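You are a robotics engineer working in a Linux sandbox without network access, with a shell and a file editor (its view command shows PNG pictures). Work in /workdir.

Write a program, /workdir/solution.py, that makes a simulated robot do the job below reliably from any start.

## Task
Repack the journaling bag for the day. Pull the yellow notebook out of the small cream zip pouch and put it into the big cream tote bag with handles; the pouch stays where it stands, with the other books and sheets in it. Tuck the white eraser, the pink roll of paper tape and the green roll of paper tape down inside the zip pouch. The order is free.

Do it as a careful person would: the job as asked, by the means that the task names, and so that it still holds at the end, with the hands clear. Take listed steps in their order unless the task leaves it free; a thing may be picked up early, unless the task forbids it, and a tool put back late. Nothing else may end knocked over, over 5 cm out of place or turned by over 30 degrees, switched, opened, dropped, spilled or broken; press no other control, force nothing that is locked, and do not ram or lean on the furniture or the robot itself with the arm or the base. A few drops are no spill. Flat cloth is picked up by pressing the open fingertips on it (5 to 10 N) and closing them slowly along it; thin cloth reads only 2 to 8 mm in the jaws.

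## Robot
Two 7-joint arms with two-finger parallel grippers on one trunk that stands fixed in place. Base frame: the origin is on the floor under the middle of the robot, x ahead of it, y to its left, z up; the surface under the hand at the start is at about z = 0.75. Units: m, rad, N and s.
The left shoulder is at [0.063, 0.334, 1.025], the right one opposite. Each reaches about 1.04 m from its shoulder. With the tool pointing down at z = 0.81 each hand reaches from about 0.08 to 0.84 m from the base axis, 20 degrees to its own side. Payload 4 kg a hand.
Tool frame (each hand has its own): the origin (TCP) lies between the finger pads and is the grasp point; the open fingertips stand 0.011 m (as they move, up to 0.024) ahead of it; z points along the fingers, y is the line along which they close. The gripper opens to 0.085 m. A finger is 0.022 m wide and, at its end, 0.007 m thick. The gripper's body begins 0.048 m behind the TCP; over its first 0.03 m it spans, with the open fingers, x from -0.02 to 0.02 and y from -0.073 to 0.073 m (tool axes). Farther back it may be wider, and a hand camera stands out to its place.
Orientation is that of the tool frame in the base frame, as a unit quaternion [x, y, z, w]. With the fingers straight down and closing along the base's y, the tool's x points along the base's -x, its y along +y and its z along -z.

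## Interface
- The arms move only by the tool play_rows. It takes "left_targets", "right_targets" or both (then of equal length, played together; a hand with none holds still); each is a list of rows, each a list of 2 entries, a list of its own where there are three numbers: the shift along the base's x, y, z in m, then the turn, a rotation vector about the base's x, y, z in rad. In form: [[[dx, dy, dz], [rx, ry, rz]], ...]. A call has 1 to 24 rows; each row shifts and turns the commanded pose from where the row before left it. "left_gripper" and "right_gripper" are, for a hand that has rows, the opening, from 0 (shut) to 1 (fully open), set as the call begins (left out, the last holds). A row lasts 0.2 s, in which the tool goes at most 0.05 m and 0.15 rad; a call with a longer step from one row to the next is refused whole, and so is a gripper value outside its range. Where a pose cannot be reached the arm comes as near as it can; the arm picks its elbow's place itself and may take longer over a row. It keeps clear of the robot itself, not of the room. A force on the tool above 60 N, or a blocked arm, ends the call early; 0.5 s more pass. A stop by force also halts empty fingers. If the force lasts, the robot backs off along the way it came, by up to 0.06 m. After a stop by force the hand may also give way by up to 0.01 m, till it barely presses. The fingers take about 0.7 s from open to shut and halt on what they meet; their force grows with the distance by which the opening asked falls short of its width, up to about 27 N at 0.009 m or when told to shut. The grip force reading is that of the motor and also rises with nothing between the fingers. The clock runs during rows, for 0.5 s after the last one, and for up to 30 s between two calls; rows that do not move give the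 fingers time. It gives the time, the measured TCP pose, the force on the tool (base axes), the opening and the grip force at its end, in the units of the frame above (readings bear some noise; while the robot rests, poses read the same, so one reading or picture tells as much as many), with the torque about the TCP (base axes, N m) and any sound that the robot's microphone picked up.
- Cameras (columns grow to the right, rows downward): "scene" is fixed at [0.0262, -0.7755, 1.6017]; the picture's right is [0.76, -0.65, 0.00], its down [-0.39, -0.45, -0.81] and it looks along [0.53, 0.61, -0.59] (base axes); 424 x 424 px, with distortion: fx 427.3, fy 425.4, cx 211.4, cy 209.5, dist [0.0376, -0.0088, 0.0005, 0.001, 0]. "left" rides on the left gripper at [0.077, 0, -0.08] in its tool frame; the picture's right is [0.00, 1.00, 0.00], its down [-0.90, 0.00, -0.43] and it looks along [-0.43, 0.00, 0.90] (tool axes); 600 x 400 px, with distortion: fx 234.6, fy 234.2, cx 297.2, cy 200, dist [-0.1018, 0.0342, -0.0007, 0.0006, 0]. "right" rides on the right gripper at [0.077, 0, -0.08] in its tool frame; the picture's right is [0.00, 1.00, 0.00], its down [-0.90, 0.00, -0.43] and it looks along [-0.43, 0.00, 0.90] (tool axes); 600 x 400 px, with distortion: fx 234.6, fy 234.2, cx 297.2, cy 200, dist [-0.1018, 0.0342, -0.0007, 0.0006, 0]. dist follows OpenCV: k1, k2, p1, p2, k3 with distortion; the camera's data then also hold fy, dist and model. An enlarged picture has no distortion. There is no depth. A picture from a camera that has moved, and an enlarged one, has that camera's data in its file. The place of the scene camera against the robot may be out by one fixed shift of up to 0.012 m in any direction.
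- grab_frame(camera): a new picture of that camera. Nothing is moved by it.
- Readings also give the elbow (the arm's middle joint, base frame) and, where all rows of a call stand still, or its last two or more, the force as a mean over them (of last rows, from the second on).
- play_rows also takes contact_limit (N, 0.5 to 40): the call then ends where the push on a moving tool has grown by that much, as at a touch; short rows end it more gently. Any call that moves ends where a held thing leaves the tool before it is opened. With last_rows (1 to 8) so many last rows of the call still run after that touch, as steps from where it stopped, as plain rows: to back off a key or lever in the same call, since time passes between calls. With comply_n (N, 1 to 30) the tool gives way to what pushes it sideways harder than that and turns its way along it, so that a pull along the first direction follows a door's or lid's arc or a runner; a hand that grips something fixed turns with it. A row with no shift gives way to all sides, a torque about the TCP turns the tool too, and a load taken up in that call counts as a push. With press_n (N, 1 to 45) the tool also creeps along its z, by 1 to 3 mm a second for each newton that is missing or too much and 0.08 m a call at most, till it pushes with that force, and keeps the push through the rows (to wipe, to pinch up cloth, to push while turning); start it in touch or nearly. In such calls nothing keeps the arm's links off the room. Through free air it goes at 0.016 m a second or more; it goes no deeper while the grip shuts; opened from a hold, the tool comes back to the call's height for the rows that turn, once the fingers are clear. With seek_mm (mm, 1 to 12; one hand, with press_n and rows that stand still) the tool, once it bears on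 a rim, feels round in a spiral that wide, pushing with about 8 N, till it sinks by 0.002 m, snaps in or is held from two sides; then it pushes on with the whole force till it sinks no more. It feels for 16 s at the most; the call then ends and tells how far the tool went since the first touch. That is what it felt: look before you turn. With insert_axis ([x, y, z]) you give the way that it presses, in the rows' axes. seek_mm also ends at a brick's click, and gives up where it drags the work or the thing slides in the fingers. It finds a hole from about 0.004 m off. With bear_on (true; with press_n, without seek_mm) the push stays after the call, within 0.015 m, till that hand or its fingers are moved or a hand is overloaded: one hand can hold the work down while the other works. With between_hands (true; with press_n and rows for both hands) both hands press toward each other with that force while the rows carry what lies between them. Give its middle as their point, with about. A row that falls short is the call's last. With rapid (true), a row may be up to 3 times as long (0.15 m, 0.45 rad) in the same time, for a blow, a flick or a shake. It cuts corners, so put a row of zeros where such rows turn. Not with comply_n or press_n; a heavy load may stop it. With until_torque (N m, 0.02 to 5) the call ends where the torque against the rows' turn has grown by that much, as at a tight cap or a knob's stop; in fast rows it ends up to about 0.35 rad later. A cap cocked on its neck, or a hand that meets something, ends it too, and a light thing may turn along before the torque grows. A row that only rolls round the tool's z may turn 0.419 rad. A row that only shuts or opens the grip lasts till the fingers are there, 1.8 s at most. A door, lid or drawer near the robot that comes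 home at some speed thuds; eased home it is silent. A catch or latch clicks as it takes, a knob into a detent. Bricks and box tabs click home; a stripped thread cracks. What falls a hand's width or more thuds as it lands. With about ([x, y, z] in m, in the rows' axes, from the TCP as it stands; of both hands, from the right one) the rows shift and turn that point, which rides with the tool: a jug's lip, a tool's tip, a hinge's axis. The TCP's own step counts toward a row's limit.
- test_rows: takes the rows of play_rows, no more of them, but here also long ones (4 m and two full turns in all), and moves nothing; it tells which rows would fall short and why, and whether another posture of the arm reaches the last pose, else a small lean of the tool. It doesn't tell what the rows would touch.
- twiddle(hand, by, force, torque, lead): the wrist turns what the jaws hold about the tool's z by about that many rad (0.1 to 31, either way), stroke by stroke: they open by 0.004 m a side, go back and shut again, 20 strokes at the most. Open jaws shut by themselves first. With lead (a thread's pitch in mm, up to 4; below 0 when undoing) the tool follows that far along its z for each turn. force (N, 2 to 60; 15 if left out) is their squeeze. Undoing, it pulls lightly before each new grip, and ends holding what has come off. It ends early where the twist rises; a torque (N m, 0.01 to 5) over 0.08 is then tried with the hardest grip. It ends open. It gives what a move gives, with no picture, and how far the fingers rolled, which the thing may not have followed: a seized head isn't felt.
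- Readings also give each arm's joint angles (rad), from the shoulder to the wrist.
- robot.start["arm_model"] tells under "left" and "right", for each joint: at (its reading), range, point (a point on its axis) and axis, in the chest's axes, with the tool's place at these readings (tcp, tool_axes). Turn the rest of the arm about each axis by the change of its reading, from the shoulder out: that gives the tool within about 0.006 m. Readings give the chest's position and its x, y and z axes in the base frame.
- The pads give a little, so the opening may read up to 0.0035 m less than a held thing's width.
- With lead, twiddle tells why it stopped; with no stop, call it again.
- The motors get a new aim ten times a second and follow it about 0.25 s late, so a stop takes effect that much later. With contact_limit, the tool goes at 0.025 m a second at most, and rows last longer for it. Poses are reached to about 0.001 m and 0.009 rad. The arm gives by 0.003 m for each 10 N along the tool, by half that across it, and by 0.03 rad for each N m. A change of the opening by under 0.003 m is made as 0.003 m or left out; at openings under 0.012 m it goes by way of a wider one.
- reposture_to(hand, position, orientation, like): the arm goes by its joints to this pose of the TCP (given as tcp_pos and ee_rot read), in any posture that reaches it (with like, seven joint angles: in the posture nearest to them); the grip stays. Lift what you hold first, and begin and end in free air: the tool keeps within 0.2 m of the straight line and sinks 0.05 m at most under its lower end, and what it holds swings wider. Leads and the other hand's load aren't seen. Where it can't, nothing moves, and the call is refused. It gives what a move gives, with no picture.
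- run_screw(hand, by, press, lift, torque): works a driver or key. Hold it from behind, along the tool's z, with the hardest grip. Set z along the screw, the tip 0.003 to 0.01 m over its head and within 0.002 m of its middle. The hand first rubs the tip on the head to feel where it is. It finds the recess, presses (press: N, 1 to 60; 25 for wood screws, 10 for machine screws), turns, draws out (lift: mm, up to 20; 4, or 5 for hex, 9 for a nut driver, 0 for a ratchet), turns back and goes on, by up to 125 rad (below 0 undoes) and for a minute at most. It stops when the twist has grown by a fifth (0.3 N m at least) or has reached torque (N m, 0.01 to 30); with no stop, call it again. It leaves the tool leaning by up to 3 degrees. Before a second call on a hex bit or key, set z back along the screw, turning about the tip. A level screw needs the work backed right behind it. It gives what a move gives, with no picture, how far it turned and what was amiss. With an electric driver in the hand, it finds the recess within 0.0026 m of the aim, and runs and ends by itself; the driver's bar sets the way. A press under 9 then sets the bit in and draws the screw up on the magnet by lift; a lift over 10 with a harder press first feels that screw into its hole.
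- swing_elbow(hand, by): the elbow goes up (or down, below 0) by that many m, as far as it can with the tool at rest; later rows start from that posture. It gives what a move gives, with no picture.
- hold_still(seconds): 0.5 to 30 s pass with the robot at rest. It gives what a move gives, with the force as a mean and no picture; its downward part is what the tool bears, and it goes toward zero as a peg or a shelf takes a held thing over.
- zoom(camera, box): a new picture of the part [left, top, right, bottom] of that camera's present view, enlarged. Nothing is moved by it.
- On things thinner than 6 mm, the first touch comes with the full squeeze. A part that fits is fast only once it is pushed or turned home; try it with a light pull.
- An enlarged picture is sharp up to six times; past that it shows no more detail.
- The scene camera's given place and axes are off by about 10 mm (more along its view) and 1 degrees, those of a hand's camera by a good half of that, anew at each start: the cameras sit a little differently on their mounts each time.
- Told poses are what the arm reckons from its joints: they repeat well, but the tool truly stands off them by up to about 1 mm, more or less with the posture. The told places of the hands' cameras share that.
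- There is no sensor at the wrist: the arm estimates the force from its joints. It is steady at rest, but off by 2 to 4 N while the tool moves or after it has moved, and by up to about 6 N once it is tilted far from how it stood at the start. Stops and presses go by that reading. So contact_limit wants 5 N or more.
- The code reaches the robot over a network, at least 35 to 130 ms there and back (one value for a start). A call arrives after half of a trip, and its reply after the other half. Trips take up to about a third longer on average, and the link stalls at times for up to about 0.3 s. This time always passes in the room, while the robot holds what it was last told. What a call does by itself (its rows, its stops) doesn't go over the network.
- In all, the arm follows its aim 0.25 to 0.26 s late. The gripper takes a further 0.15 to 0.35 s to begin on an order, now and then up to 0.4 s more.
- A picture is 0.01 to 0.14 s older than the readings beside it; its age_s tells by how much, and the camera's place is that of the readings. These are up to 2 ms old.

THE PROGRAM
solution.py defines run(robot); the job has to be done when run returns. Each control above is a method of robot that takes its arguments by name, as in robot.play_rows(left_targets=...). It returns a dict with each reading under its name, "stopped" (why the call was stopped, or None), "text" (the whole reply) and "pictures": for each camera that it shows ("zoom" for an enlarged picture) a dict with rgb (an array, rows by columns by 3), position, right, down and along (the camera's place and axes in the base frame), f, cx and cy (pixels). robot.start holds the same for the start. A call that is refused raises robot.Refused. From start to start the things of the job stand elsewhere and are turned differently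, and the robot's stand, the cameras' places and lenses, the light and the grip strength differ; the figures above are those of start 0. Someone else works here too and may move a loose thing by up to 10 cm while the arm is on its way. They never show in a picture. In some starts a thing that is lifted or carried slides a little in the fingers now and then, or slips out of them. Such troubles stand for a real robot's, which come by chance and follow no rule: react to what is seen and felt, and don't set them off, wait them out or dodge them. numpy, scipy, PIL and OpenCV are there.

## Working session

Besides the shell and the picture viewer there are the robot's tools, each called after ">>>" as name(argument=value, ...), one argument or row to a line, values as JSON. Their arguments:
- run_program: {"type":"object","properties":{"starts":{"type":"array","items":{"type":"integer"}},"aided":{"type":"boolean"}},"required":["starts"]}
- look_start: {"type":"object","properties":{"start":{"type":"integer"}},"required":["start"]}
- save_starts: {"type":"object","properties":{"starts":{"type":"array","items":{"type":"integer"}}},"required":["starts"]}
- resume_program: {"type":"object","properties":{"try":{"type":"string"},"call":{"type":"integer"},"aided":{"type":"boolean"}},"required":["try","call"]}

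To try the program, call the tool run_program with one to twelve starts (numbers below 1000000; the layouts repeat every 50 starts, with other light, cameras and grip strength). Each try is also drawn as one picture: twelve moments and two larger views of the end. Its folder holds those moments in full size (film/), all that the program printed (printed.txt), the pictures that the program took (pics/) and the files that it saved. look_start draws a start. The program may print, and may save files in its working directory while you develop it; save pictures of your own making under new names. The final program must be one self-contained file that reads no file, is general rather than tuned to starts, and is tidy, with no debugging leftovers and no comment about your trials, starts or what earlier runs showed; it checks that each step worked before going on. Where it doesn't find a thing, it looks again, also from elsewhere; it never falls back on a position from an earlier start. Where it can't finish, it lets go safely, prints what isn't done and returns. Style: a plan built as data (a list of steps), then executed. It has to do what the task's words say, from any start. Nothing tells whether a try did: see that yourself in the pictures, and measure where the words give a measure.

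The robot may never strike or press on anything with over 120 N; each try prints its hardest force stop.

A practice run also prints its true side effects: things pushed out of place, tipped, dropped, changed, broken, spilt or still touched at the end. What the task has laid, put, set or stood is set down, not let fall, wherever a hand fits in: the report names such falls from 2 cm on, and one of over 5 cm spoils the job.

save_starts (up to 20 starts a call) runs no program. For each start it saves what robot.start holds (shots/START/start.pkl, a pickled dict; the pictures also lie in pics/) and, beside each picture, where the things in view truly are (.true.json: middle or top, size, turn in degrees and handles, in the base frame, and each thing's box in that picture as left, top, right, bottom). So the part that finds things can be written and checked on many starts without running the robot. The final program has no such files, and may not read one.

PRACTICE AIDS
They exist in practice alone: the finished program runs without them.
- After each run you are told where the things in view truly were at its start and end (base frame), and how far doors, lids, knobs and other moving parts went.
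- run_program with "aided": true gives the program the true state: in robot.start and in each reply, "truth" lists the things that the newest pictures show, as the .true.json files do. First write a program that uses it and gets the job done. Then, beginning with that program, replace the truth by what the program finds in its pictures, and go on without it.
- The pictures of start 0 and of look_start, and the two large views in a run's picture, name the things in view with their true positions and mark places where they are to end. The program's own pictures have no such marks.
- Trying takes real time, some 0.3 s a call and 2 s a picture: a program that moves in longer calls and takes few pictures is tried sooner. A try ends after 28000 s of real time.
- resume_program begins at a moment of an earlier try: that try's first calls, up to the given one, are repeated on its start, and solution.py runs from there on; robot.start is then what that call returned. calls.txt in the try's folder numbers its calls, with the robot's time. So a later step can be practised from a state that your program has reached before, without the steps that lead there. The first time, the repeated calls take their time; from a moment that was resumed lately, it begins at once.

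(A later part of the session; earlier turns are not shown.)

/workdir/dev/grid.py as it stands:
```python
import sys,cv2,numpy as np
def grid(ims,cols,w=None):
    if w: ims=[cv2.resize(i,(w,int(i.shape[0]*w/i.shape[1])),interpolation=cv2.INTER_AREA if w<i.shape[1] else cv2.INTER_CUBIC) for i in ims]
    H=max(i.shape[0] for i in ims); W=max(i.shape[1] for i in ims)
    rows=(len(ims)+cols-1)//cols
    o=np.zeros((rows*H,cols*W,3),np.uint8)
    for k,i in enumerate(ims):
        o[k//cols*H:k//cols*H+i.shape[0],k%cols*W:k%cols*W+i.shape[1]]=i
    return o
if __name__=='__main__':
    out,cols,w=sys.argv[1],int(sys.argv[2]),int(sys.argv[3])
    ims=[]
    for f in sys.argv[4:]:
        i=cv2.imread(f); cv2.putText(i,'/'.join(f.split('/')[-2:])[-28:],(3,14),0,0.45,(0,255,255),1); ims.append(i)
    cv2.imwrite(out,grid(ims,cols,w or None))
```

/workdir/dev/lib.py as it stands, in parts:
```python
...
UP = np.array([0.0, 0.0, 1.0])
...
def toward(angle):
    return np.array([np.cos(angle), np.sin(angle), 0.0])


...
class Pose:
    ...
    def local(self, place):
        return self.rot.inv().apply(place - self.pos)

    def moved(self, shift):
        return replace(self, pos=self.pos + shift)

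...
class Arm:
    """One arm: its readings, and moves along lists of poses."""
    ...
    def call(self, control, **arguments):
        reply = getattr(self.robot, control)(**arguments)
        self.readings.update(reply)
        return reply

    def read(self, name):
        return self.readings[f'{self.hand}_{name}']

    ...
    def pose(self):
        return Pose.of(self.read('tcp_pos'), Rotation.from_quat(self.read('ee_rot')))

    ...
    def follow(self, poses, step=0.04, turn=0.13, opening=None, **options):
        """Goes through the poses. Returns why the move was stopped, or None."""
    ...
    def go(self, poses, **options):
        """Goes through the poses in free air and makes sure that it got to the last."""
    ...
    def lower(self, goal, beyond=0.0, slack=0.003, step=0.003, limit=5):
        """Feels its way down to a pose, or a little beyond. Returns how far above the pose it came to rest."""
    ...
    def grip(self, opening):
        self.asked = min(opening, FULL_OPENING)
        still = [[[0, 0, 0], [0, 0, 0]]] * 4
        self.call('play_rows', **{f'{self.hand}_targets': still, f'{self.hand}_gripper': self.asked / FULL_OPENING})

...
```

View /workdir/v/a.png

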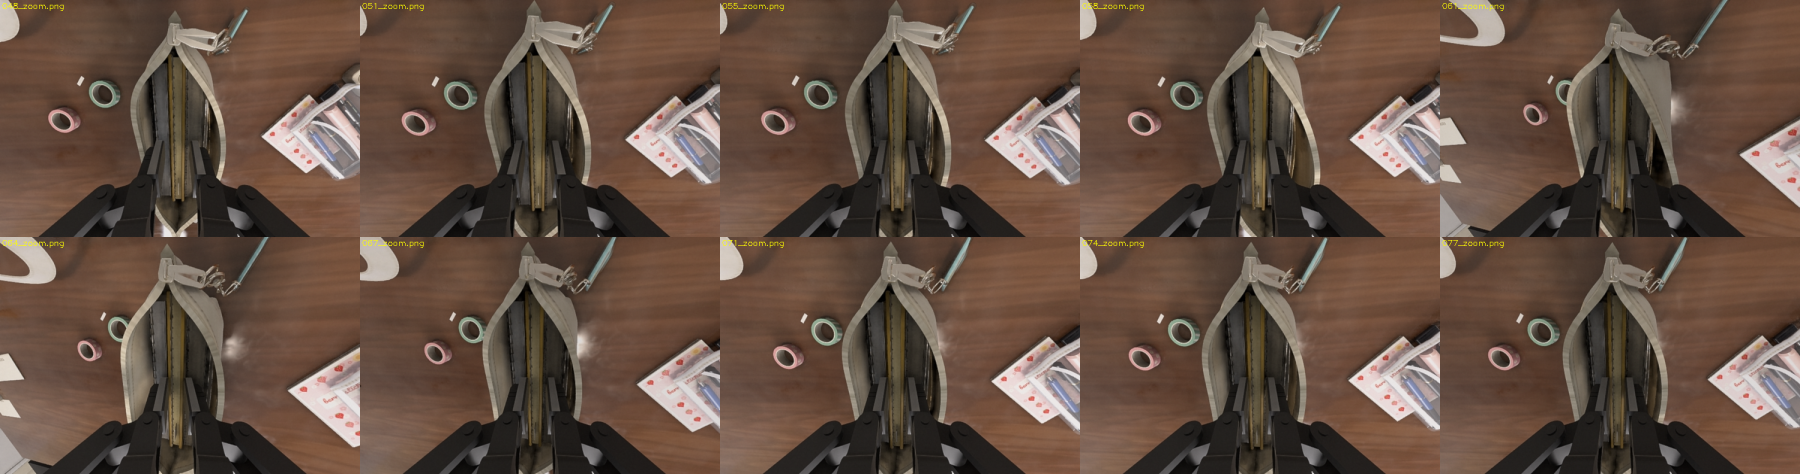

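```bash
cd /workdir; sed -i 's/for v, dl, dr in .*/for v, dl, dr in [(-12,-1,-1),(-12,5,-1),(8,5,-1),(18,5,-1),(18,5,5),(0,6,6),(0,14,14)]:/' dev/y1.py; cat dev/lib.py dev/y1.py > solution.py
```

```text
(no output)
```

>>> resume_program(
  try="064_start409",
  call=35,
  aided=true,
)

```text
start 409: the program ran to its end; ended at 121 s after 32 calls; force stops 0; side effects: memo book is still touched; memo book cover is still touched; picture: runs/069_start409/film.png
truly, at the start (base frame, m): yellow notebook middle [0.677, -0.356, 0.808], turned 82.0 degrees; canvas tote bag middle [0.968, -0.176, 0.834]; eraser middle [0.421, -0.367, 0.756], turned 145.0 degrees; canvas zip pouch middle [0.671, -0.355, 0.808]; washi tape roll middle [0.69, -0.156, 0.757], turned -78.0 degrees; washi tape roll middle [0.724, -0.241, 0.757], turned -18.0 degrees
truly, at the end (base frame, m): yellow notebook middle [0.676, -0.364, 0.808], turned -98.0 degrees; canvas tote bag middle [0.968, -0.176, 0.834]; eraser middle [0.421, -0.367, 0.756], turned 145.0 degrees; canvas zip pouch middle [0.671, -0.362, 0.808]; washi tape roll middle [0.69, -0.156, 0.757], turned -78.0 degrees; washi tape roll middle [0.724, -0.241, 0.757], turned -18.0 degrees; yellow notebook cover middle [0.677, -0.357, 0.808], turned to -0.0 degrees (shut 0.0, open 180.0); white memo book cover middle [0.679, -0.341, 0.805], turned to 0.0 degrees (shut 0.0, open 180.0); white memo book middle [0.678, -0.347, 0.803], turned -98.0 degrees; grey notebook cover middle [0.67, -0.37, 0.805], turned to -0.0 degrees (shut 0.0, open 180.0); black sticker album cover middle [0.678, -0.336, 0.8], turned to -0.0 degrees (shut 0.0, open 180.0); black sticker album middle [0.678, -0.338, 0.799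], turned -98.0 degrees; grey notebook middle [0.669, -0.378, 0.803], turned -98.0 degrees; sticker sheet middle [0.661, -0.389, 0.806], its own corners [[0.605, -0.373, 0.751], [0.72, -0.389, 0.751], [0.718, -0.404, 0.861], [0.603, -0.387, 0.861]], 22% lying open; kraft card middle [0.665, -0.391, 0.807], its own corners [[0.621, -0.377, 0.751], [0.711, -0.389, 0.751], [0.709, -0.404, 0.862], [0.62, -0.392, 0.862]], 27% lying open; sticker sheet middle [0.662, -0.387, 0.805], its own corners [[0.602, -0.371, 0.751], [0.723, -0.387, 0.751], [0.721, -0.404, 0.858], [0.6, -0.386, 0.858]], 23% lying open
truly, parts that move: yellow notebook cover turns from 0 (shut) to 180 (open) degrees: 0 at the start, 0 to 0 on the way, -0 at the end; zip pull turns from 0 (shut) to 25 (open) degrees: -5.6 at the start, -11.6 to 25 on the way, 25 at the end; grey notebook cover turns from 0 (shut) to 180 (open) degrees: -0 at the start, -0 to -0 on the way, -0 at the end; white memo book cover turns from 0 (shut) to 180 (open) degrees: -0 at the start, -0 to -0 on the way, 0 at the end; black sticker album cover turns from 0 (shut) to 180 (open) degrees: -0 at the start, -0 to -0 on the way, -0 at the end
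78 | whitec top -0.331 piv -0.332 | white [0.679, -0.338, 0.803] 91 [0.751, 0.855] | blackc top -0.326 piv -0.327 | black [0.679, -0.329, 0.799] 91 [0.751, 0.847] | grey  [0.67, -0.37, 0.802] 91 [0.751, 0.854]
18 5 -1 None 114.2 [ 0.6804 -0.3295  0.8797] -16.1 0.0164 [-2.2, 0.9, 10.4] 0.1
     yello [0.678, -0.349, 0.808] 95 [0.751, 0.865] | canva [0.673, -0.35, 0.808] None 0.88 | whitec top -0.321 piv -0.331 | white [0.68, -0.332, 0.803] 95 [0.751, 0.855] | blackc top -0.317 piv -0.326 | black [0.68, -0.324, 0.799] 95 [0.751, 0.847] | grey  [0.671, -0.364, 0.803] 97 [0.751, 0.855]
18 5 5 stopped in row 3 (right hand): the force on the tool changed by as much as was asked; the commanded pose now lies on the row's line, as far along as the tool got 115.5 [ 0.6795 -0.3332  0.8788] -12.0 0.0152 [0.2, 0.9, 0.1] 0.0
     yello [0.677, -0.356, 0.808] 88 [0.751, 0.865] | canva [0.672, -0.354, 0.808] None 0.878 | whitec top -0.336 piv -0.331 | white [0.679, -0.34, 0.803] 87 [0.751, 0.855] | blackc top -0.331 piv -0.326 | black [0.679, -0.331, 0.799] 87 [0.751, 0.847] | grey  [0.67, -0.371, 0.802] 90 [0.751, 0.854]
0 6 6 None 117.4 [ 0.6767 -0.3521  0.8779] 0.1 0.0152 [-1.5, 0.0, 4.0] 0.5
     yello [0.676, -0.366, 0.808] 79 [0.751, 0.865] | canva [0.671, -0.363, 0.808] None 0.88 | whitec top -0.354 piv -0.332 | white [0.678, -0.349, 0.803] 77 [0.751, 0.855] | grey c top -0.38 piv -0.363 | blackc top -0.347 piv -0.327 | black [0.678, -0.34, 0.799] 77 [0.752, 0.846] | grey  [0.669, -0.38, 0.803] 80 [0.751, 0.855]
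0 14 14 stopped in row 3 (right hand): the force on the tool changed by as much as was asked; the commanded pose now lies on the row's line, as far along as the tool got 118.7 [ 0.6769 -0.352   0.878 ] 0.0 0.0152 [-1.4, 1.0, 1.6] 0.6
     yello [0.676, -0.366, 0.808] 79 [0.751, 0.865] | canva [0.671, -0.363, 0.807] None 0.88 | whitec top -0.354 piv -0.332 | white [0.678, -0.349, 0.803] 78 [0.751, 0.855] | grey c top -0.379 piv -0.363 | blackc top -0.347 piv -0.327 | black [0.678, -0.339, 0.799] 78 [0.752, 0.846] | grey  [0.669, -0.38, 0.803] 81 [0.751, 0.855]
shut None 120.7 [ 0.6768 -0.3507  0.8792] 0.0 0.0 [-0.7, 0.8, 4.0] 13.7
     yello [0.676, -0.364, 0.808] 81 [0.751, 0.865] | canva [0.671, -0.362, 0.808] None 0.88 | whitec top -0.351 piv -0.331 | white [0.678, -0.347, 0.803] 79 [0.751, 0.855] | grey c top -0.376 piv -0.363 | blackc top -0.344 piv -0.326 | black [0.678, -0.338, 0.799] 79 [0.752, 0.847] | grey  [0.669, -0.378, 0.803] 82 [0.751, 0.855]
```

```bash
cd /workdir/runs/069_start409; cut -c1-330 printed.txt | tail -16 | head -6; cd pics;  python /workdir/dev/grid.py /workdir/v/a.png 4 450 $(ls *zoom.png | tail -8)
```

```text
-12 -1 -1 None 109.3 [ 0.6744 -0.3661  0.8804] 0.1 0.0152 [0.7, 1.4, -0.3] 0.3
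     yello [0.677, -0.362, 0.808] 85 [0.751, 0.865] | canva [0.671, -0.358, 0.808] None 0.879 | grey c top -0.371 piv -0.363 | grey  [0.67, -0.376, 0.803] 85 [0.751, 0.855] | white [0.678, -0.346, 0.803] 83 [0.751, 0.855] | whitec top -0.346 piv -0.334
-12 5 -1 stopped in row 4 (right hand): the force on the tool changed by as much as was asked; the commanded pose now lies on the row's line, as far along as the tool got 111.1 [ 0.676  -0.3589  0.8817] -15.2 0.0148 [-1.8, 1.2, 1.0] 0.1
     yello [0.677, -0.362, 0.808] 85 [0.751, 0.865] | canva [0.671, -0.358, 0.808] None 0.879 | grey c top -0.371 piv -0.363 | whitec top -0.345 piv -0.334 | white [0.678, -0.346, 0.803] 84 [0.751, 0.855] | grey  [0.67, -0.375, 0.803] 86 [0.751, 0.855] | blackc top -0.339 piv -0.328
8 5 -1 None 113.0 [ 0.6791 -0.3403  0.88  ] -15.8 0.016 [-1.8, 1.5, 5.1] 0.1
     yello [0.678, -0.356, 0.808] 91 [0.751, 0.865] | canva [0.672, -0.354, 0.808] None 0.878 | whitec top -0.331 piv -0.332 | white [0.679, -0.338, 0.803] 91 [0.751, 0.855] | blackc top -0.326 piv -0.327 | black [0.679, -0.329, 0.799] 91 [0.751, 0.847] | grey  [0.67, -0.37, 0.802] 91 [0.751, 0.854]
```

View /workdir/v/a.png

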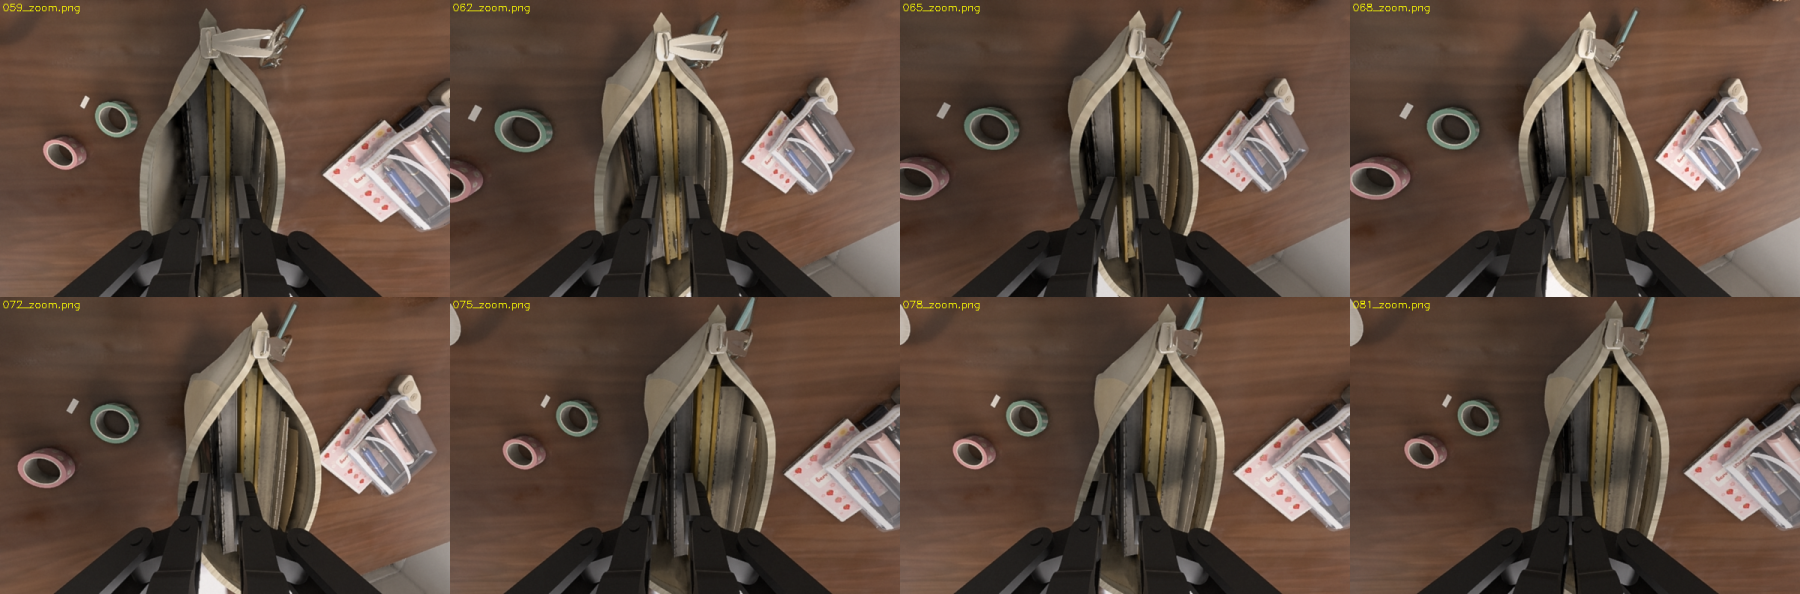

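```bash
cd /workdir/runs; cat ../dev/dbg.py; sed -n 30,50p 062_start349/log.txt | cut -c1-220
```

```text
# ================= development logging (not part of the final program)
import pickle, sys, time as _time
np.set_printoptions(precision=1, suppress=True, linewidth=200)
_S = dict(saved=[], stack=[], log=open('log.txt', 'w'), truth={}, job=None, ref=None)
def L(*a):
    j = _S['job']
    print('%6.1f' % j.arm.readings['time'], *a, file=_S['log'], flush=True)
_NAMES = {'pink roll': 'washi tape roll', 'green roll': 'washi tape roll', 'eraser': 'eraser', 'pouch': 'canvas zip pouch', 'yellow notebook': 'yellow notebook', 'tote': 'canvas tote bag'}
def _true(arm, model, near):
    c = [t for t in arm.readings.get('truth') or [] if t['name'] == _NAMES[model.name]]
    return min(c, key=lambda t: np.linalg.norm(np.subtract(t['centre'], near))) if c else None
_look = Arm.look
def look(self):
    shot = _look(self)
    j = _S['job']; tag = _S['stack'][-1] if _S['stack'] else ''
    p = self.readings['pictures'][self.hand]
    _S['saved'].append(dict({k: v for k, v in p.items() if k != 'rgb'}, jpg=cv2.imencode('.jpg', p['rgb'], [1, 97])[1], tag=tag, hand=self.hand, truth=self.readings.get('truth'), pos=self.read('tcp_pos'), quat=self.read('ee_rot'),
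                            opening=self.opening, mount=self.mount, time=self.readings['time'], held=j.held and dict(name=j.held.model.name, pose=(j.held.pose.pos, j.held.pose.heading, j.held.pose.pitch, j.held.pose.roll), lead=j.held.lead, width=j.held.width)))
    msg = ''
    if j.held:
        t = _true(self, j.held.model, self.pose.pos)
        if t:
            loc = self.pose.local(np.array(t['centre']))
            if _S['ref'] is None or _S['ref'][0] is not j.held.pose: _S['ref'] = (j.held.pose, loc)
            msg = 'inhand %s tilt %s yaw %s' % ((loc - _S['ref'][1]) * 1e3, t.get('tilt'), t.get('yaw'))
    L('  look', len(_S['saved']) - 1, tag, self.hand, 'w %.1f' % (self.opening * 1e3), msg)
    return shot
Arm.look = look
_call = Arm.call
def call(self, control, **a):
    r = _call(self, control, **a)
    if r.get('stopped') and 'changed by as much' not in str(r['stopped']): L('  STOPPED', str(r['stopped'])[:80], self.pose.pos * 1e3)
    for line in r['text'].split('\n'):
        if 'out of reach' in line or 'sound' in line.lower() or 'heard' in line: L('  TEXT', line[:200])
    return r
Arm.call = call
_spot = Job.spot
def spot(self, model, shot, near):
    th = _spot(self, model, shot, near)
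    t = _true(self.arm, model, near if th is None else th.top)
    L('  spot', model.name, None if th is None else 'at %s %s%s score %.2f moved %s' % (th.top[:2] * 1e3, 'EDGE' * bool(th.is_on_edge and model in SLOT_SHIFTS), 'RAISED' * bool(th.is_raised), th.score, (th.top - near)[:2] * 1e3), '' if t is None else ('true %s' % t['centre'] if th is None else 'err %s' % ((th.top - t['centre'])[:2] * 1e3)))
    return th
Job.spot = spot
_gap_in = gap_in
def gap_in(shot, pouch):
    s = _gap_in(shot, pouch)
    L('  gap', s and 'centre %.1f width %.1f yaw %.1f' % ((s.top - pouch.top) @ pouch.across * 1e3, s.size[1] * 1e3, np.degrees(s.yaw)))
    return s
def _wrap(name):
    f = getattr(Job, name)
    def g(self, *a, **k):
        _S['job'] = self; _S['stack'].append(name)
        if name in _LOUD: L(name, *[x.name for x in a if isinstance(x, Model)])
        try:
            r = f(self, *a, **k)
            if isinstance(r, Grasp): L('  grasp', r.arm.hand, 'head %.0f pitch %.0f side %d width %.0f tilt %d shift %.0f cost %.2f' % (np.degrees(r.pose.heading), np.degrees(r.pose.pitch), r.side, r.width * 1e3, r.tilt, r.shift * 1e3, r.cost))
            if name == 'hold' and self.arm.readings.get('truth'):
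                t = _true(self.arm, self.held.model, self.arm.pose.pos)
                if t: _S['ref'] = (self.held.pose, self.arm.pose.local(np.array(t['centre'])))
            if name == 'hold': L('  hold w %.1f dz %.1f' % (self.arm.opening * 1e3, (self.arm.pose.pos - a[0].pose.pos)[2] * 1e3))
            return r
        except Exception as e:
            if not hasattr(e, 'logged'): L('  TROUBLE in', name, repr(e)[:300], 'w %.1f' % (self.arm.opening * 1e3), self.arm.pose.pos * 1e3, np.array(self.arm.read('joint angles'))); e.logged = 1
            raise
        finally:
            _S['stack'].pop()
    setattr(Job, name, g)
    return f, g
_QUIET = {'slide_options', 'checked', 'pressed', 'release', 'gap', 'tuck_options', 'spot', 'fits', 'is_plausible', 'likely_spots', 'lose', 'look_closely', 'find_notebook', 'route', 'travel', 'loose', 'slot', 'awkwardness', 'grasp_options', 'inserted', 'sight', 'note', 'use', 'check_hold'}
_LOUD = {n for n, f in vars(Job).items() if callable(f) and not n.startswith('_')} - _QUIET - {'hold', 'choose_grasp', 'choose_book_grasp', 'look_into_tote', 'look_into_pouch', 'survey_shots', 'pick'}
_map = dict(_wrap(n) for n, f in list(vars(Job).items()) if callable(f) and not n.startswith('_') and n not in _QUIET)
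for _step in PLAN: _step.actions = [_map.get(f, f) for f in _step.actions]; _step.due = _map.get(_step.due)
_desk_edge = desk_edge
def desk_edge(shot):
    e = _desk_edge(shot); L('  desk edge %.1f' % (e * 1e3)); return e
_lower = Arm.lower
def lower(self, *a, **k):
    h = _lower(self, *a, **k); L('  lower %.1f' % (h * 1e3), self.read('wrist_force')); return h
Arm.lower = lower
_unwind = Arm.unwind
def unwind(self, goal):
    _unwind(self, goal); L('  unwind', self.hand, self.pose.is_near(goal), np.array(self.read('joint angles')))
Arm.unwind = unwind
_run = run
def run(robot):
    try:
        _run(robot)
    finally:
        L('end')
        pickle.dump(_S['saved'], open('saved.pkl', 'wb'))
 110.3 stand_notebook
 113.5   lower 0.6 [-1.6, -1.6, 2.8]
 113.5 regrip_notebook
 116.2   lower -0.7 [-1.6, -1.8, 1.6]
 117.8   hold w 13.1 dz -19.5
 117.8 lift_off_pouch
 120.4   STOPPED stopped in row 4 (right hand): the held thing left the tool; the commanded pose  [ 636.4 -253.4 1076.5]
 120.4   TROUBLE in lift_off_pouch Trouble('the fingers do not hold it') w 0.0 [ 636.4 -253.4 1076.5] [-0.   0.6 -0.3  1.1  0.2  1.4 -0.2]
 120.4 recover
 121.9   TEXT heard: thud
 121.9 park
 125.2   unwind right True [-0.7 -0.1 -0.1  1.5 -0.1  1.5  0.2]
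 127.5 notebook_is_in_pouch
 127.5   grasp right head -7 pitch 10 side 0 width 13 tilt 0 shift 0 cost 0.76
 127.5 check_tote
 135.0   look 10 look_into_tote right w 85.1 
 135.0   spot tote at [972.1 -72. ]  score 0.63 moved [0. 0.] err [4.1 4. ]
 135.0 notebook_in_pouch
 139.7   look 11 look_into_pouch right w 85.1 
 139.7   spot pouch at [ 670.5 -256.7]  score 0.55 moved [-0.9 -0.7] err [-1.5 -0.7]
 143.2   look 12 look_into_pouch right w 85.1 
```

```bash
cd /workdir/runs; for d in 038_* 044_* 062_*; do echo "== $d"; awk '/pinch_notebook|take_notebook/{f=1} /pick|take pink|approach/{if(f)exit} f' $d/log.txt | grep -E 'lift_notebook|stand_notebook|regrip|lift_off|hold w|STOPPED|TROUBLE|stow_notebook' | sed 's/stopped in //; s/(right hand): the held thing left the tool; the commanded pose//; s/_notebook//' | cut -c1-62 | tr -s ' ' | tr '\n' ';' | cut -c1-640; echo; done 2>/dev/null | grep -B1 -E 'STOPPED|TROUBLE'; for d in 044_* 062_*; do echo -n "$d: $(grep 'hold w' $d/log.txt | head -1 | cut -c9-) ;"; done
```

```text
== 038_start316
 111.5 hold w 13.7 dz 1.7; 111.5 lift; 114.4 stand; 117.8 regrip; 123.1 TROUBLE in hold Trouble('the fingers do not hold it'); 156.4 TROUBLE in look_into_pouch Trouble('the pouch is not ; 187.5 TROUBLE in look_into_pouch Trouble('the pouch is not ; 218.8 TROUBLE in look_into_pouch Trouble('the pouch is not ; 250.7 TROUBLE in look_into_pouch Trouble('the pouch is not ; 282.4 TROUBLE in look_into_pouch Trouble('the pouch is not ; 307.6 TROUBLE in look_into_pouch Trouble('the pouch is not ; 332.2 TROUBLE in look_into_pouch Trouble('the pouch is not ; 357.4 TROUBLE in look_into_pouch Trouble('the pouch is not ; 382.5 TROUBLE in look_int
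--
== 038_start317
 110.0 hold w 13.7 dz 0.7; 110.0 lift; 111.3 STOPPED row 3 [ 668. -251.9 888.8]; 111.3 TROUBLE in lift Trouble('the right arm was stopped: r; 145.5 hold w 13.1 dz 0.6; 145.5 lift; 148.2 stand; 151.5 regrip; 157.0 hold w 13.7 dz -18.7; 157.0 stow;
--
== 038_start319
 107.0 hold w 13.2 dz 3.7; 107.0 lift; 109.9 stand; 113.4 regrip; 118.5 hold w 13.7 dz -19.0; 118.5 stow; 164.9 TROUBLE in look_into_pouch Trouble('the pouch is not ; 191.7 TROUBLE in look_into_pouch Trouble('the pouch is not ; 218.4 TROUBLE in look_into_pouch Trouble('the pouch is not ; 244.8 TROUBLE in look_into_pouch Trouble('the pouch is not ; 271.7 TROUBLE in look_into_pouch Trouble('the pouch is not ; 298.1 TROUBLE in look_into_pouch Trouble('the pouch is not ;
--
== 044_start316
 116.0 hold w 13.2 dz 0.4; 116.0 lift; 118.8 stand; 121.8 regrip; 130.4 TROUBLE in hold Trouble('the fingers do not hold it'); 155.1 stow; 161.0 TROUBLE in confirm Trouble('it does not show in the t; 185.5 stow; 191.3 TROUBLE in confirm Trouble('it does not show in the t; 216.1 stow; 221.8 TROUBLE in confirm Trouble('it does not show in the t; 246.4 stow; 252.2 TROUBLE in confirm Trouble('it does not show in the t; 276.4 stow; 282.2 TROUBLE in confirm Trouble('it does not show in the t;
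--
== 044_start325
 114.0 hold w 13.7 dz 1.1; 114.0 lift; 116.8 stand; 120.1 regrip; 125.1 hold w 13.1 dz -19.7; 125.1 stow; 126.2 STOPPED row 3 [ 667.9 -253. 1000.8]; 126.2 TROUBLE in stow Trouble('the right arm was stopped: r; 158.5 hold w 13.1 dz -0.6; 158.5 stow;
--
== 044_start337
 118.2 hold w 13.6 dz -0.4; 118.2 lift; 121.0 stand; 124.4 regrip; 129.6 hold w 13.6 dz -19.6; 129.6 stow; 131.0 STOPPED row 3 [ 666.7 -150.8 999.9]; 131.0 TROUBLE in stow Trouble('the right arm was stopped: r; 157.1 stow; 163.1 TROUBLE in confirm Trouble('it does not show in the t; 189.5 stow; 195.3 TROUBLE in confirm Trouble('it does not show in the t; 222.9 stow; 228.9 TROUBLE in confirm Trouble('it does not show in the t; 254.8 stow; 260.9 TROUBLE in confirm Trouble('it does not show in the t; 288.2 stow; 294.1 TROUBLE in confirm Trouble('it does not show in the t;
--
== 044_start338
 100.7 hold w 13.6 dz 0.2; 100.7 lift; 102.1 STOPPED row 3 [ 668.4 -151.2 887.8]; 102.1 TROUBLE in lift Trouble('the right arm was stopped: r; 139.1 hold w 13.6 dz 0.3; 139.1 lift; 141.8 stand; 145.1 regrip; 150.2 hold w 13.2 dz -19.4; 150.2 stow;
--
== 062_start316
 113.0 hold w 13.2 dz 0.9; 113.0 lift; 114.4 STOPPED row 3 [ 669.8 -353.9 887.6]; 114.4 TROUBLE in lift Trouble('the right arm was stopped: r; 150.3 hold w 13.2 dz 1.9; 150.3 lift; 153.2 STOPPED row 5 [ 669. -352.1 971.7]; 153.2 TROUBLE in lift Trouble('the right arm was stopped: r; 187.3 hold w 13.7 dz 3.8; 187.3 lift; 190.1 STOPPED row 4 [ 669.4 -353.1 949.4]; 190.1 TROUBLE in lift Trouble('the right arm was stopped: r; 224.2 hold w 13.7 dz 0.9; 224.2 lift; 227.1 stand; 230.6 regrip; 235.8 TROUBLE in hold Trouble('the fingers do not hold it');
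--
== 062_start349
 107.6 hold w 13.1 dz 0.5; 107.6 lift; 110.3 stand; 113.5 regrip; 117.8 hold w 13.1 dz -19.5; 117.8 lift_off_pouch; 120.4 STOPPED row 4 [ 636.4 -253.4 1076.5]; 120.4 TROUBLE in lift_off_pouch Trouble('the fingers do not;
--
== 062_start353
 112.0 hold w 13.6 dz 0.4; 112.0 lift; 114.5 STOPPED row 4 [ 665.2 -201.3 940.7]; 114.5 TROUBLE in lift Trouble('the right arm was stopped: r; 150.8 hold w 13.6 dz 0.1; 150.8 lift; 153.5 stand; 156.8 regrip; 161.8 hold w 13.2 dz -18.4; 161.8 lift_off_pouch; 164.6 stow;
044_start316:  hold w 13.2 dz 0.4 ;044_start319:  hold w 13.7 dz 1.3 ;044_start325:  hold w 13.7 dz 1.1 ;044_start326:  hold w 13.7 dz 1.0 ;044_start327:  hold w 13.5 dz 0.7 ;044_start328:  hold w 13.7 dz 0.7 ;044_start329:  hold w 13.2 dz 1.1 ;044_start332:  hold w 13.7 dz 0.4 ;044_start336:  hold w 13.3 dz 1.4 ;044_start337:  hold w 13.6 dz -0.4 ;044_start338:  hold w 13.6 dz 0.2 ;044_start339:  hold w 13.2 dz 0.9 ;062_start316:  hold w 13.2 dz 0.9 ;062_start329:  hold w 13.6 dz 0.7 ;062_start337:  hold w 13.6 dz -0.0 ;062_start340:  hold w 13.6 dz 0.8 ;062_start341:  hold w 13.6 dz 1.0 ;062_start342:  hold w 13.6 dz 1.6 ;062_start345:  hold w 13.2 dz 0.9 ;062_start348:  hold w 13.5 dz 0.3 ;062_start349:  hold w 13.1 dz 0.5 ;062_start353:  hold w 13.6 dz 0.4 ;062_start361:  hold w 13.7 dz 0.8 ;062_start362:  hold w 13.6 dz 0.6 ;
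```

```bash
cd /workdir; cat dev/lib.py > solution.py; cat >> solution.py <<'EOF'

def show(r, arm):
    for t in r.get('truth', []) or []:
        if t['name'] in ('yellow notebook','yellow notebook cover'):
            print('   ', {k: t[k] for k in t if k not in ('box', 'size','moves','shut_open','name')}, (arm.pose.local(np.array(t['centre']))*1000).round(1))
def run(robot):
    arm = Arm(robot, 'right', dict(robot.start))
    def st(tag):
        print(tag, arm.readings['time'], arm.pose.pos.round(4), arm.opening, arm.read('wrist_force'), arm.read('grasp_force'))
        show(robot.grab_frame(camera='right'), arm)
    st('start')
    p = arm.pose
    arm.grip(0.0097); st('grip')
    robot.zoom(camera='right', box=[240,200,360,400])
    back = -toward(p.heading)*0.0
    for h in (0.008, 0.02, 0.04, 0.06, 0.08, 0.09):
        print(arm.follow([p.moved(UP*h + back)], step=0.02)); st(f'up {h}')
    robot.zoom(camera='right', box=[240,200,360,400])
    for i in range(4):
        arm.call('hold_still', seconds=1.0); st('hold')
EOF
```

```text
(no output)
```

>>> resume_program(
  try="064_start409",
  call=36,
  aided=true,
)

```text
start 409: the program ran to its end; ended at 120 s after 25 calls; force stops 0; side effects: yellow notebook is still touched; yellow notebook cover is still touched; picture: runs/070_start409/film.png
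truly, at the start (base frame, m): yellow notebook middle [0.677, -0.356, 0.808], turned 82.0 degrees; canvas tote bag middle [0.968, -0.176, 0.834]; eraser middle [0.421, -0.367, 0.756], turned 145.0 degrees; canvas zip pouch middle [0.671, -0.355, 0.808]; washi tape roll middle [0.69, -0.156, 0.757], turned -78.0 degrees; washi tape roll middle [0.724, -0.241, 0.757], turned -18.0 degrees
truly, at the end (base frame, m): yellow notebook middle [0.677, -0.359, 0.898], turned 80.0 degrees; canvas tote bag middle [0.968, -0.176, 0.834]; eraser middle [0.421, -0.367, 0.756], turned 145.0 degrees; canvas zip pouch middle [0.671, -0.358, 0.808]; washi tape roll middle [0.69, -0.156, 0.757], turned -78.0 degrees; washi tape roll middle [0.724, -0.241, 0.757], turned -18.0 degrees; yellow notebook cover middle [0.678, -0.352, 0.896], turned to -0.0 degrees (shut 0.0, open 180.0); pouch zip slider middle [0.766, -0.372, 0.872], turned 170.0 degrees; zip pull middle [0.762, -0.383, 0.867], turned to 25.0 degrees (shut 0.0, open 25.0); key ring middle [0.761, -0.391, 0.851], turned to -15.9 degrees (shut 0.0, open 120.0); kraft card middle [0.666, -0.387, 0.807], its own corners [[0.621, -0.381, 0.751], [0.71, -0.393, 0.751], [0.71, -0.392, 0.863], [0.621, -0.38, 0.863]], 13% lying open; sticker sheet middle [0.662, -0.385, 0.807], its own corners [[0.604, -0.378, 0.751], [0.719, -0.394, 0.751], [0.719, -0.392, 0.862], [0.605, -0.376, 0.862]], 8% lying open; white memo book middle [0.678, -0.343, 0.803], turned -98.0 degrees; grey notebook cover middle [0.67, -0.369, 0.803], turned to -0.0 degrees (shut 0.0, open 180.0); sticker sheet middle [0.662, -0.384, 0.805], its own corners [[0.601, -0.377, 0.751], [0.722, -0.393, 0.751], [0.723, -0.391, 0.859], [0.602, -0.375, 0.859]],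 10% lying open; grey notebook middle [0.669, -0.377, 0.803], turned 83.0 degrees
truly, parts that move: yellow notebook cover turns from 0 (shut) to 180 (open) degrees: 0 at the start, 0 to 0 on the way, -0 at the end; zip pull turns from 0 (shut) to 25 (open) degrees: -5.6 at the start, -5.6 to 25 on the way, 25 at the end; grey notebook cover turns from 0 (shut) to 180 (open) degrees: -0 at the start, -0 to -0 on the way, -0 at the end; white memo book cover turns from 0 (shut) to 180 (open) degrees: -0 at the start, -0 to -0 on the way, -0 at the end; black sticker album cover turns from 0 (shut) to 180 (open) degrees: -0 at the start, -0 to -0 on the way, -0 at the end; key ring turns from 0 (shut) to 120 (open) degrees: -13.9 at the start, -17.8 to -13.9 on the way, -15.9 at the end
.0], 'pivot': [0.678, -0.357, 0.792], 'now': -0.0} [-5.8 -2.1 73.4]
None
up 0.06 111.5 [ 0.6763 -0.3546  0.9405] 0.0136 [-0.4, 0.3, -3.0] 18.4
    {'centre': [0.677, -0.36, 0.868], 'yaw': 80.0, 'tilt': 94, 'foot_top_z': [0.811, 0.926]} [-5.   5.1 72.4]
    {'centre': [0.678, -0.353, 0.867], 'handles': [[0.679, -0.349, 0.917]], 'axis': [-0.99, 0.13, 0.0], 'pivot': [0.677, -0.357, 0.814], 'now': -0.0} [-5.  -2.  73.3]
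None
up 0.08 112.5 [ 0.6756 -0.3542  0.9588] 0.0136 [0.8, 0.9, -3.0] 18.4
    {'centre': [0.677, -0.358, 0.887], 'yaw': 80.0, 'tilt': 93, 'foot_top_z': [0.829, 0.944]} [-4.5  4.3 71.6]
    {'centre': [0.678, -0.352, 0.885], 'handles': [[0.678, -0.349, 0.935]], 'axis': [-0.99, 0.13, 0.0], 'pivot': [0.677, -0.355, 0.833], 'now': -0.0} [-4.5 -1.8 73.7]
None
up 0.09 113.4 [ 0.676  -0.354   0.9704] 0.0136 [0.7, 2.8, -1.4] 19.0
    {'centre': [0.677, -0.359, 0.898], 'yaw': 80.0, 'tilt': 94, 'foot_top_z': [0.841, 0.956]} [-4.9  5.  72.2]
    {'centre': [0.678, -0.352, 0.897], 'handles': [[0.678, -0.349, 0.947]], 'axis': [-0.99, 0.13, 0.0], 'pivot': [0.677, -0.356, 0.844], 'now': -0.0} [-4.9 -2.1 73.3]
hold 115.0 [ 0.676  -0.3539  0.97  ] 0.0136 [0.5, 2.5, -1.7] 18.5
    {'centre': [0.677, -0.359, 0.898], 'yaw': 80.0, 'tilt': 94, 'foot_top_z': [0.841, 0.955]} [-4.8  5.1 71.8]
    {'centre': [0.678, -0.352, 0.896], 'handles': [[0.678, -0.349, 0.946]], 'axis': [-0.99, 0.13, 0.0], 'pivot': [0.677, -0.356, 0.844], 'now': -0.0} [-4.9 -2.  73.9]
hold 116.6 [ 0.676  -0.3539  0.97  ] 0.0136 [0.6, 2.5, -1.7] 18.8
    {'centre': [0.677, -0.359, 0.898], 'yaw': 80.0, 'tilt': 94, 'foot_top_z': [0.841, 0.955]} [-4.8  5.1 71.8]
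    {'centre': [0.678, -0.352, 0.896], 'handles': [[0.678, -0.349, 0.946]], 'axis': [-0.99, 0.13, 0.0], 'pivot': [0.677, -0.356, 0.844], 'now': -0.0} [-4.9 -2.  73.9]
hold 118.2 [ 0.676  -0.3539  0.97  ] 0.0136 [0.6, 2.4, -1.7] 18.9
    {'centre': [0.677, -0.359, 0.898], 'yaw': 80.0, 'tilt': 94, 'foot_top_z': [0.841, 0.955]} [-4.8  4.9 71.9]
    {'centre': [0.678, -0.352, 0.896], 'handles': [[0.678, -0.349, 0.946]], 'axis': [-0.99, 0.13, 0.0], 'pivot': [0.677, -0.356, 0.844], 'now': -0.0} [-4.9 -2.2 73.9]
hold 119.8 [ 0.676  -0.3539  0.97  ] 0.0136 [0.5, 2.5, -1.7] 19.0
    {'centre': [0.677, -0.359, 0.898], 'yaw': 80.0, 'tilt': 94, 'foot_top_z': [0.841, 0.955]} [-4.8  4.9 71.9]
    {'centre': [0.678, -0.352, 0.896], 'handles': [[0.678, -0.349, 0.946]], 'axis': [-0.99, 0.13, 0.0], 'pivot': [0.677, -0.356, 0.844], 'now': -0.0} [-4.9 -2.2 73.9]
```

```bash
cd /workdir/runs/070_start409; cut -c1-200 printed.txt | grep -v handles | head -40; cd pics;  python /workdir/dev/grid.py /workdir/v/a.png 4 450 $(ls *zoom.png | tail -8)
```

```text
start 106.1 [ 0.6761 -0.3543  0.8795] 0.022 [-0.1, 1.2, 1.6] 0.1
    {'centre': [0.677, -0.356, 0.808], 'yaw': 82.0, 'tilt': 90, 'foot_top_z': [0.751, 0.865]} [-5.3  1.7 71.3]
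grip 108.1 [ 0.6762 -0.3534  0.88  ] 0.0132 [-0.8, 3.3, 18.5] 19.5
    {'centre': [0.678, -0.359, 0.811], 'yaw': 79.0, 'tilt': 96, 'foot_top_z': [0.753, 0.869]} [-3.   5.4 69. ]
None
up 0.008 108.9 [ 0.6752 -0.355   0.8834] 0.0136 [-0.2, 1.7, -1.5] 19.0
    {'centre': [0.677, -0.36, 0.812], 'yaw': 83.0, 'tilt': 95, 'foot_top_z': [0.754, 0.869]} [-4.1  5.  71.3]
None
up 0.02 109.7 [ 0.6762 -0.354   0.902 ] 0.0136 [0.1, 1.1, -1.8] 18.9
    {'centre': [0.678, -0.359, 0.83], 'yaw': 84.0, 'tilt': 94, 'foot_top_z': [0.773, 0.887]} [-4.3  4.9 71.9]
None
up 0.04 110.5 [ 0.6769 -0.3545  0.9186] 0.0136 [-0.6, 1.9, -3.0] 19.0
    {'centre': [0.678, -0.36, 0.847], 'yaw': 81.0, 'tilt': 95, 'foot_top_z': [0.789, 0.904]} [-4.7  4.9 71.5]
None
up 0.06 111.5 [ 0.6763 -0.3546  0.9405] 0.0136 [-0.4, 0.3, -3.0] 18.4
    {'centre': [0.677, -0.36, 0.868], 'yaw': 80.0, 'tilt': 94, 'foot_top_z': [0.811, 0.926]} [-5.   5.1 72.4]
None
up 0.08 112.5 [ 0.6756 -0.3542  0.9588] 0.0136 [0.8, 0.9, -3.0] 18.4
    {'centre': [0.677, -0.358, 0.887], 'yaw': 80.0, 'tilt': 93, 'foot_top_z': [0.829, 0.944]} [-4.5  4.3 71.6]
None
up 0.09 113.4 [ 0.676  -0.354   0.9704] 0.0136 [0.7, 2.8, -1.4] 19.0
    {'centre': [0.677, -0.359, 0.898], 'yaw': 80.0, 'tilt': 94, 'foot_top_z': [0.841, 0.956]} [-4.9  5.  72.2]
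hold 115.0 [ 0.676  -0.3539  0.97  ] 0.0136 [0.5, 2.5, -1.7] 18.5
    {'centre': [0.677, -0.359, 0.898], 'yaw': 80.0, 'tilt': 94, 'foot_top_z': [0.841, 0.955]} [-4.8  5.1 71.8]
hold 116.6 [ 0.676  -0.3539  0.97  ] 0.0136 [0.6, 2.5, -1.7] 18.8
    {'centre': [0.677, -0.359, 0.898], 'yaw': 80.0, 'tilt': 94, 'foot_top_z': [0.841, 0.955]} [-4.8  5.1 71.8]
hold 118.2 [ 0.676  -0.3539  0.97  ] 0.0136 [0.6, 2.4, -1.7] 18.9
    {'centre': [0.677, -0.359, 0.898], 'yaw': 80.0, 'tilt': 94, 'foot_top_z': [0.841, 0.955]} [-4.8  4.9 71.9]
hold 119.8 [ 0.676  -0.3539  0.97  ] 0.0136 [0.5, 2.5, -1.7] 19.0
    {'centre': [0.677, -0.359, 0.898], 'yaw': 80.0, 'tilt': 94, 'foot_top_z': [0.841, 0.955]} [-4.8  4.9 71.9]
```

```bash
cd /workdir; cat > dev/y2.py <<'EOF'

def run(robot):
    arm = Arm(robot, 'right', dict(robot.start))
    def st(tag):
        r = robot.grab_frame(camera='right')
        out = ''
        for t in r.get('truth', []) or []:
            if t['name'] in ('yellow notebook','grey notebook', 'white memo book'):
                out += f" | {t['name'][:5]} {t['tilt']} {t['foot_top_z']} {(arm.pose.local(np.array(t['centre']))*1000).round(1)}"
        print(f"{tag:14s}", arm.pose.pos.round(4), arm.opening, arm.read('wrist_force'), arm.read('grasp_force'), out)
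    st('start')
    p = arm.pose
    def test(tag):
        st(tag + ' grip')
        q = arm.pose
        arm.follow([q.moved(UP*0.012)], step=0.004); st(tag + ' up')
        robot.zoom(camera='right', box=[240,200,360,400])
        arm.follow([q.moved(UP*0.001)], step=0.004)
        arm.grip(0.022)
        arm.go([p.moved(UP*0.003)]); st(tag + ' back')
    # a: hover 1 mm
    arm.follow([p.moved(UP*0.0012)]); arm.grip(0.0097); test('a')
    # b: narrow first, then touch
    arm.follow([p.moved(UP*0.0015)]); arm.grip(0.0155); arm.lower(p, 0.001, 0.002, step=0.002); st('b down'); arm.grip(0.0097); test('b')
    # c: narrow, touch, ease up
    arm.follow([p.moved(UP*0.0015)]); arm.grip(0.0155); arm.lower(p, 0.001, 0.002, step=0.002); arm.follow([arm.pose.moved(UP*0.0006)]); st('c down'); arm.grip(0.0097); test('c')
    # d: hover, full force
    arm.follow([p.moved(UP*0.0012)]); arm.grip(0.0); test('d')
EOF
cat dev/lib.py dev/y2.py > solution.py
```

```text
(no output)
```

>>> resume_program(
  try="064_start409",
  call=36,
  aided=true,
)

```text
start 409: the program ran to its end; ended at 144 s after 48 calls; force stops 0; side effects: none; picture: runs/071_start409/film.png
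truly, at the start (base frame, m): yellow notebook middle [0.677, -0.356, 0.808], turned 82.0 degrees; canvas tote bag middle [0.968, -0.176, 0.834]; eraser middle [0.421, -0.367, 0.756], turned 145.0 degrees; canvas zip pouch middle [0.671, -0.355, 0.808]; washi tape roll middle [0.69, -0.156, 0.757], turned -78.0 degrees; washi tape roll middle [0.724, -0.241, 0.757], turned -18.0 degrees
truly, at the end (base frame, m): yellow notebook middle [0.677, -0.359, 0.808], turned 83.0 degrees; canvas tote bag middle [0.968, -0.176, 0.834]; eraser middle [0.421, -0.367, 0.756], turned 145.0 degrees; canvas zip pouch middle [0.671, -0.356, 0.808]; washi tape roll middle [0.69, -0.156, 0.757], turned -78.0 degrees; washi tape roll middle [0.724, -0.241, 0.757], turned -18.0 degrees; yellow notebook cover middle [0.678, -0.352, 0.807], turned to 0.4 degrees (shut 0.0, open 180.0); grey notebook cover middle [0.671, -0.364, 0.803], turned to -0.0 degrees (shut 0.0, open 180.0); white memo book middle [0.679, -0.341, 0.803], turned -100.0 degrees; kraft card middle [0.666, -0.382, 0.807], its own corners [[0.621, -0.378, 0.751], [0.71, -0.39, 0.751], [0.711, -0.385, 0.863], [0.622, -0.374, 0.863]], 12% lying open; white memo book cover middle [0.68, -0.335, 0.804], turned to -0.0 degrees (shut 0.0, open 180.0); sticker sheet middle [0.662, -0.381, 0.807], its own corners [[0.605, -0.375, 0.751], [0.72, -0.391, 0.751], [0.72, -0.385, 0.862], [0.605, -0.37, 0.862]], 12% lying open; grey notebook middle [0.67, -0.373, 0.803], turned 82.0 degrees; sticker sheet middle [0.662, -0.38, 0.805], its own corners [[0.602, -0.374, 0.751], [0.723, -0.39, 0.751], [0.723, -0.385, 0.859], [0.602, -0.369, 0.859]], 13% lying open; black sticker album cover middle [0.679, -0.33, 0.8], turned to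 -0.0 degrees (shut 0.0, open 180.0); black sticker album middle [0.679, -0.332, 0.799], turned -96.0 degrees
truly, parts that move: yellow notebook cover turns from 0 (shut) to 180 (open) degrees: 0 at the start, 0 to 0.7 on the way, 0.4 at the end; zip pull turns from 0 (shut) to 25 (open) degrees: -5.6 at the start, -5.6 to 25 on the way, 25 at the end; grey notebook cover turns from 0 (shut) to 180 (open) degrees: -0 at the start, -0 to -0 on the way, -0 at the end; white memo book cover turns from 0 (shut) to 180 (open) degrees: -0 at the start, -0 to -0 on the way, -0 at the end; black sticker album cover turns from 0 (shut) to 180 (open) degrees: -0 at the start, -0 to -0 on the way, -0 at the end
1, 0.854] [-11.8  16.8  89.1]
a back         [ 0.6763 -0.3536  0.8823] 0.022 [-0.4, -0.7, -0.8] 0.1  | yello 90 [0.751, 0.865] [-5.7  1.8 74.1] | white 89 [0.751, 0.855] [ -6.3 -14.3  79. ] | grey  91 [0.751, 0.854] [-11.3  16.6  79.7]
b down         [ 0.6758 -0.3547  0.8793] 0.016 [0.0, -0.9, 0.1] 0.1  | yello 90 [0.751, 0.865] [-4.6  1.4 71.2] | white 90 [0.751, 0.855] [ -5.  -13.7  76.2] | grey  91 [0.751, 0.854] [-10.2  16.2  76.7]
b grip         [ 0.6757 -0.3544  0.8798] 0.0132 [0.0, 0.0, -0.9] 19.3  | yello 90 [0.751, 0.865] [-4.5  1.7 71.7] | white 89 [0.751, 0.855] [ -4.9 -13.4  76.7] | grey  91 [0.751, 0.854] [-10.1  16.5  77.2]
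b up           [ 0.676  -0.3543  0.8914] 0.0136 [0.4, -0.3, -3.2] 19.0  | yello 93 [0.761, 0.878] [-3.9  4.5 72.3] | white 89 [0.751, 0.855] [ -6.6 -12.4  88.2] | grey  92 [0.751, 0.854] [-11.5  19.5  87.7]
b back         [ 0.6765 -0.3543  0.8819] 0.0224 [0.3, 0.0, -1.2] 0.0  | yello 93 [0.751, 0.865] [-5.4  4.6 73.7] | white 90 [0.751, 0.855] [ -6.2 -13.5  78.7] | grey  93 [0.751, 0.854] [-11.   18.4  78.2]
c down         [ 0.6762 -0.3542  0.8798] 0.0156 [-0.3, 0.4, -1.0] 0.1  | yello 93 [0.751, 0.865] [-4.8  4.6 71.7] | white 90 [0.751, 0.855] [ -5.6 -13.5  76.6] | grey  93 [0.751, 0.854] [-10.4  18.4  76.2]
c grip         [ 0.6759 -0.3542  0.8804] 0.0136 [0.5, 1.5, -1.2] 17.6  | yello 93 [0.751, 0.865] [-4.9  4.8 72.2] | white 90 [0.751, 0.855] [ -5.8 -13.3  77.2] | grey  93 [0.751, 0.855] [-10.6  18.6  76.7]
c up           [ 0.6757 -0.3541  0.8922] 0.0136 [-0.3, 1.1, -2.6] 17.8  | yello 93 [0.762, 0.877] [-4.9  3.7 72.1] | white 89 [0.751, 0.855] [ -6.5 -12.4  89. ] | grey  93 [0.751, 0.854] [-11.4  19.5  88.5]
c back         [ 0.6762 -0.3536  0.8825] 0.0216 [-1.7, 1.1, -2.0] 0.2  | yello 93 [0.751, 0.865] [-5.2  5.6 74.3] | white 90 [0.751, 0.855] [ -6.1 -12.5  79.3] | grey  93 [0.751, 0.855] [-10.7  19.4  78.8]
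d grip         [ 0.6758 -0.355   0.8807] 0.0136 [-1.0, 1.2, -1.5] 22.9  | yello 93 [0.751, 0.865] [-4.8  4.1 72.5] | white 90 [0.751, 0.855] [ -5.6 -14.   77.6] | grey  93 [0.751, 0.854] [-10.4  18.9  77. ]
d up           [ 0.6762 -0.3546  0.8932] 0.0136 [0.1, 1.5, -3.3] 23.2  | yello 93 [0.763, 0.878] [-5.1  4.7 72. ] | white 89 [0.751, 0.855] [ -6.9 -12.3  90. ] | grey  93 [0.751, 0.854] [-11.9  19.6  89.4]
d back         [ 0.6753 -0.3543  0.8822] 0.0228 [-0.2, -0.7, -0.7] 0.0  | yello 93 [0.751, 0.865] [-4.2  4.7 74.1] | white 90 [0.751, 0.855] [ -5.1 -13.4  79.1] | grey  93 [0.751, 0.854] [-9.6 19.6 78.6]
```

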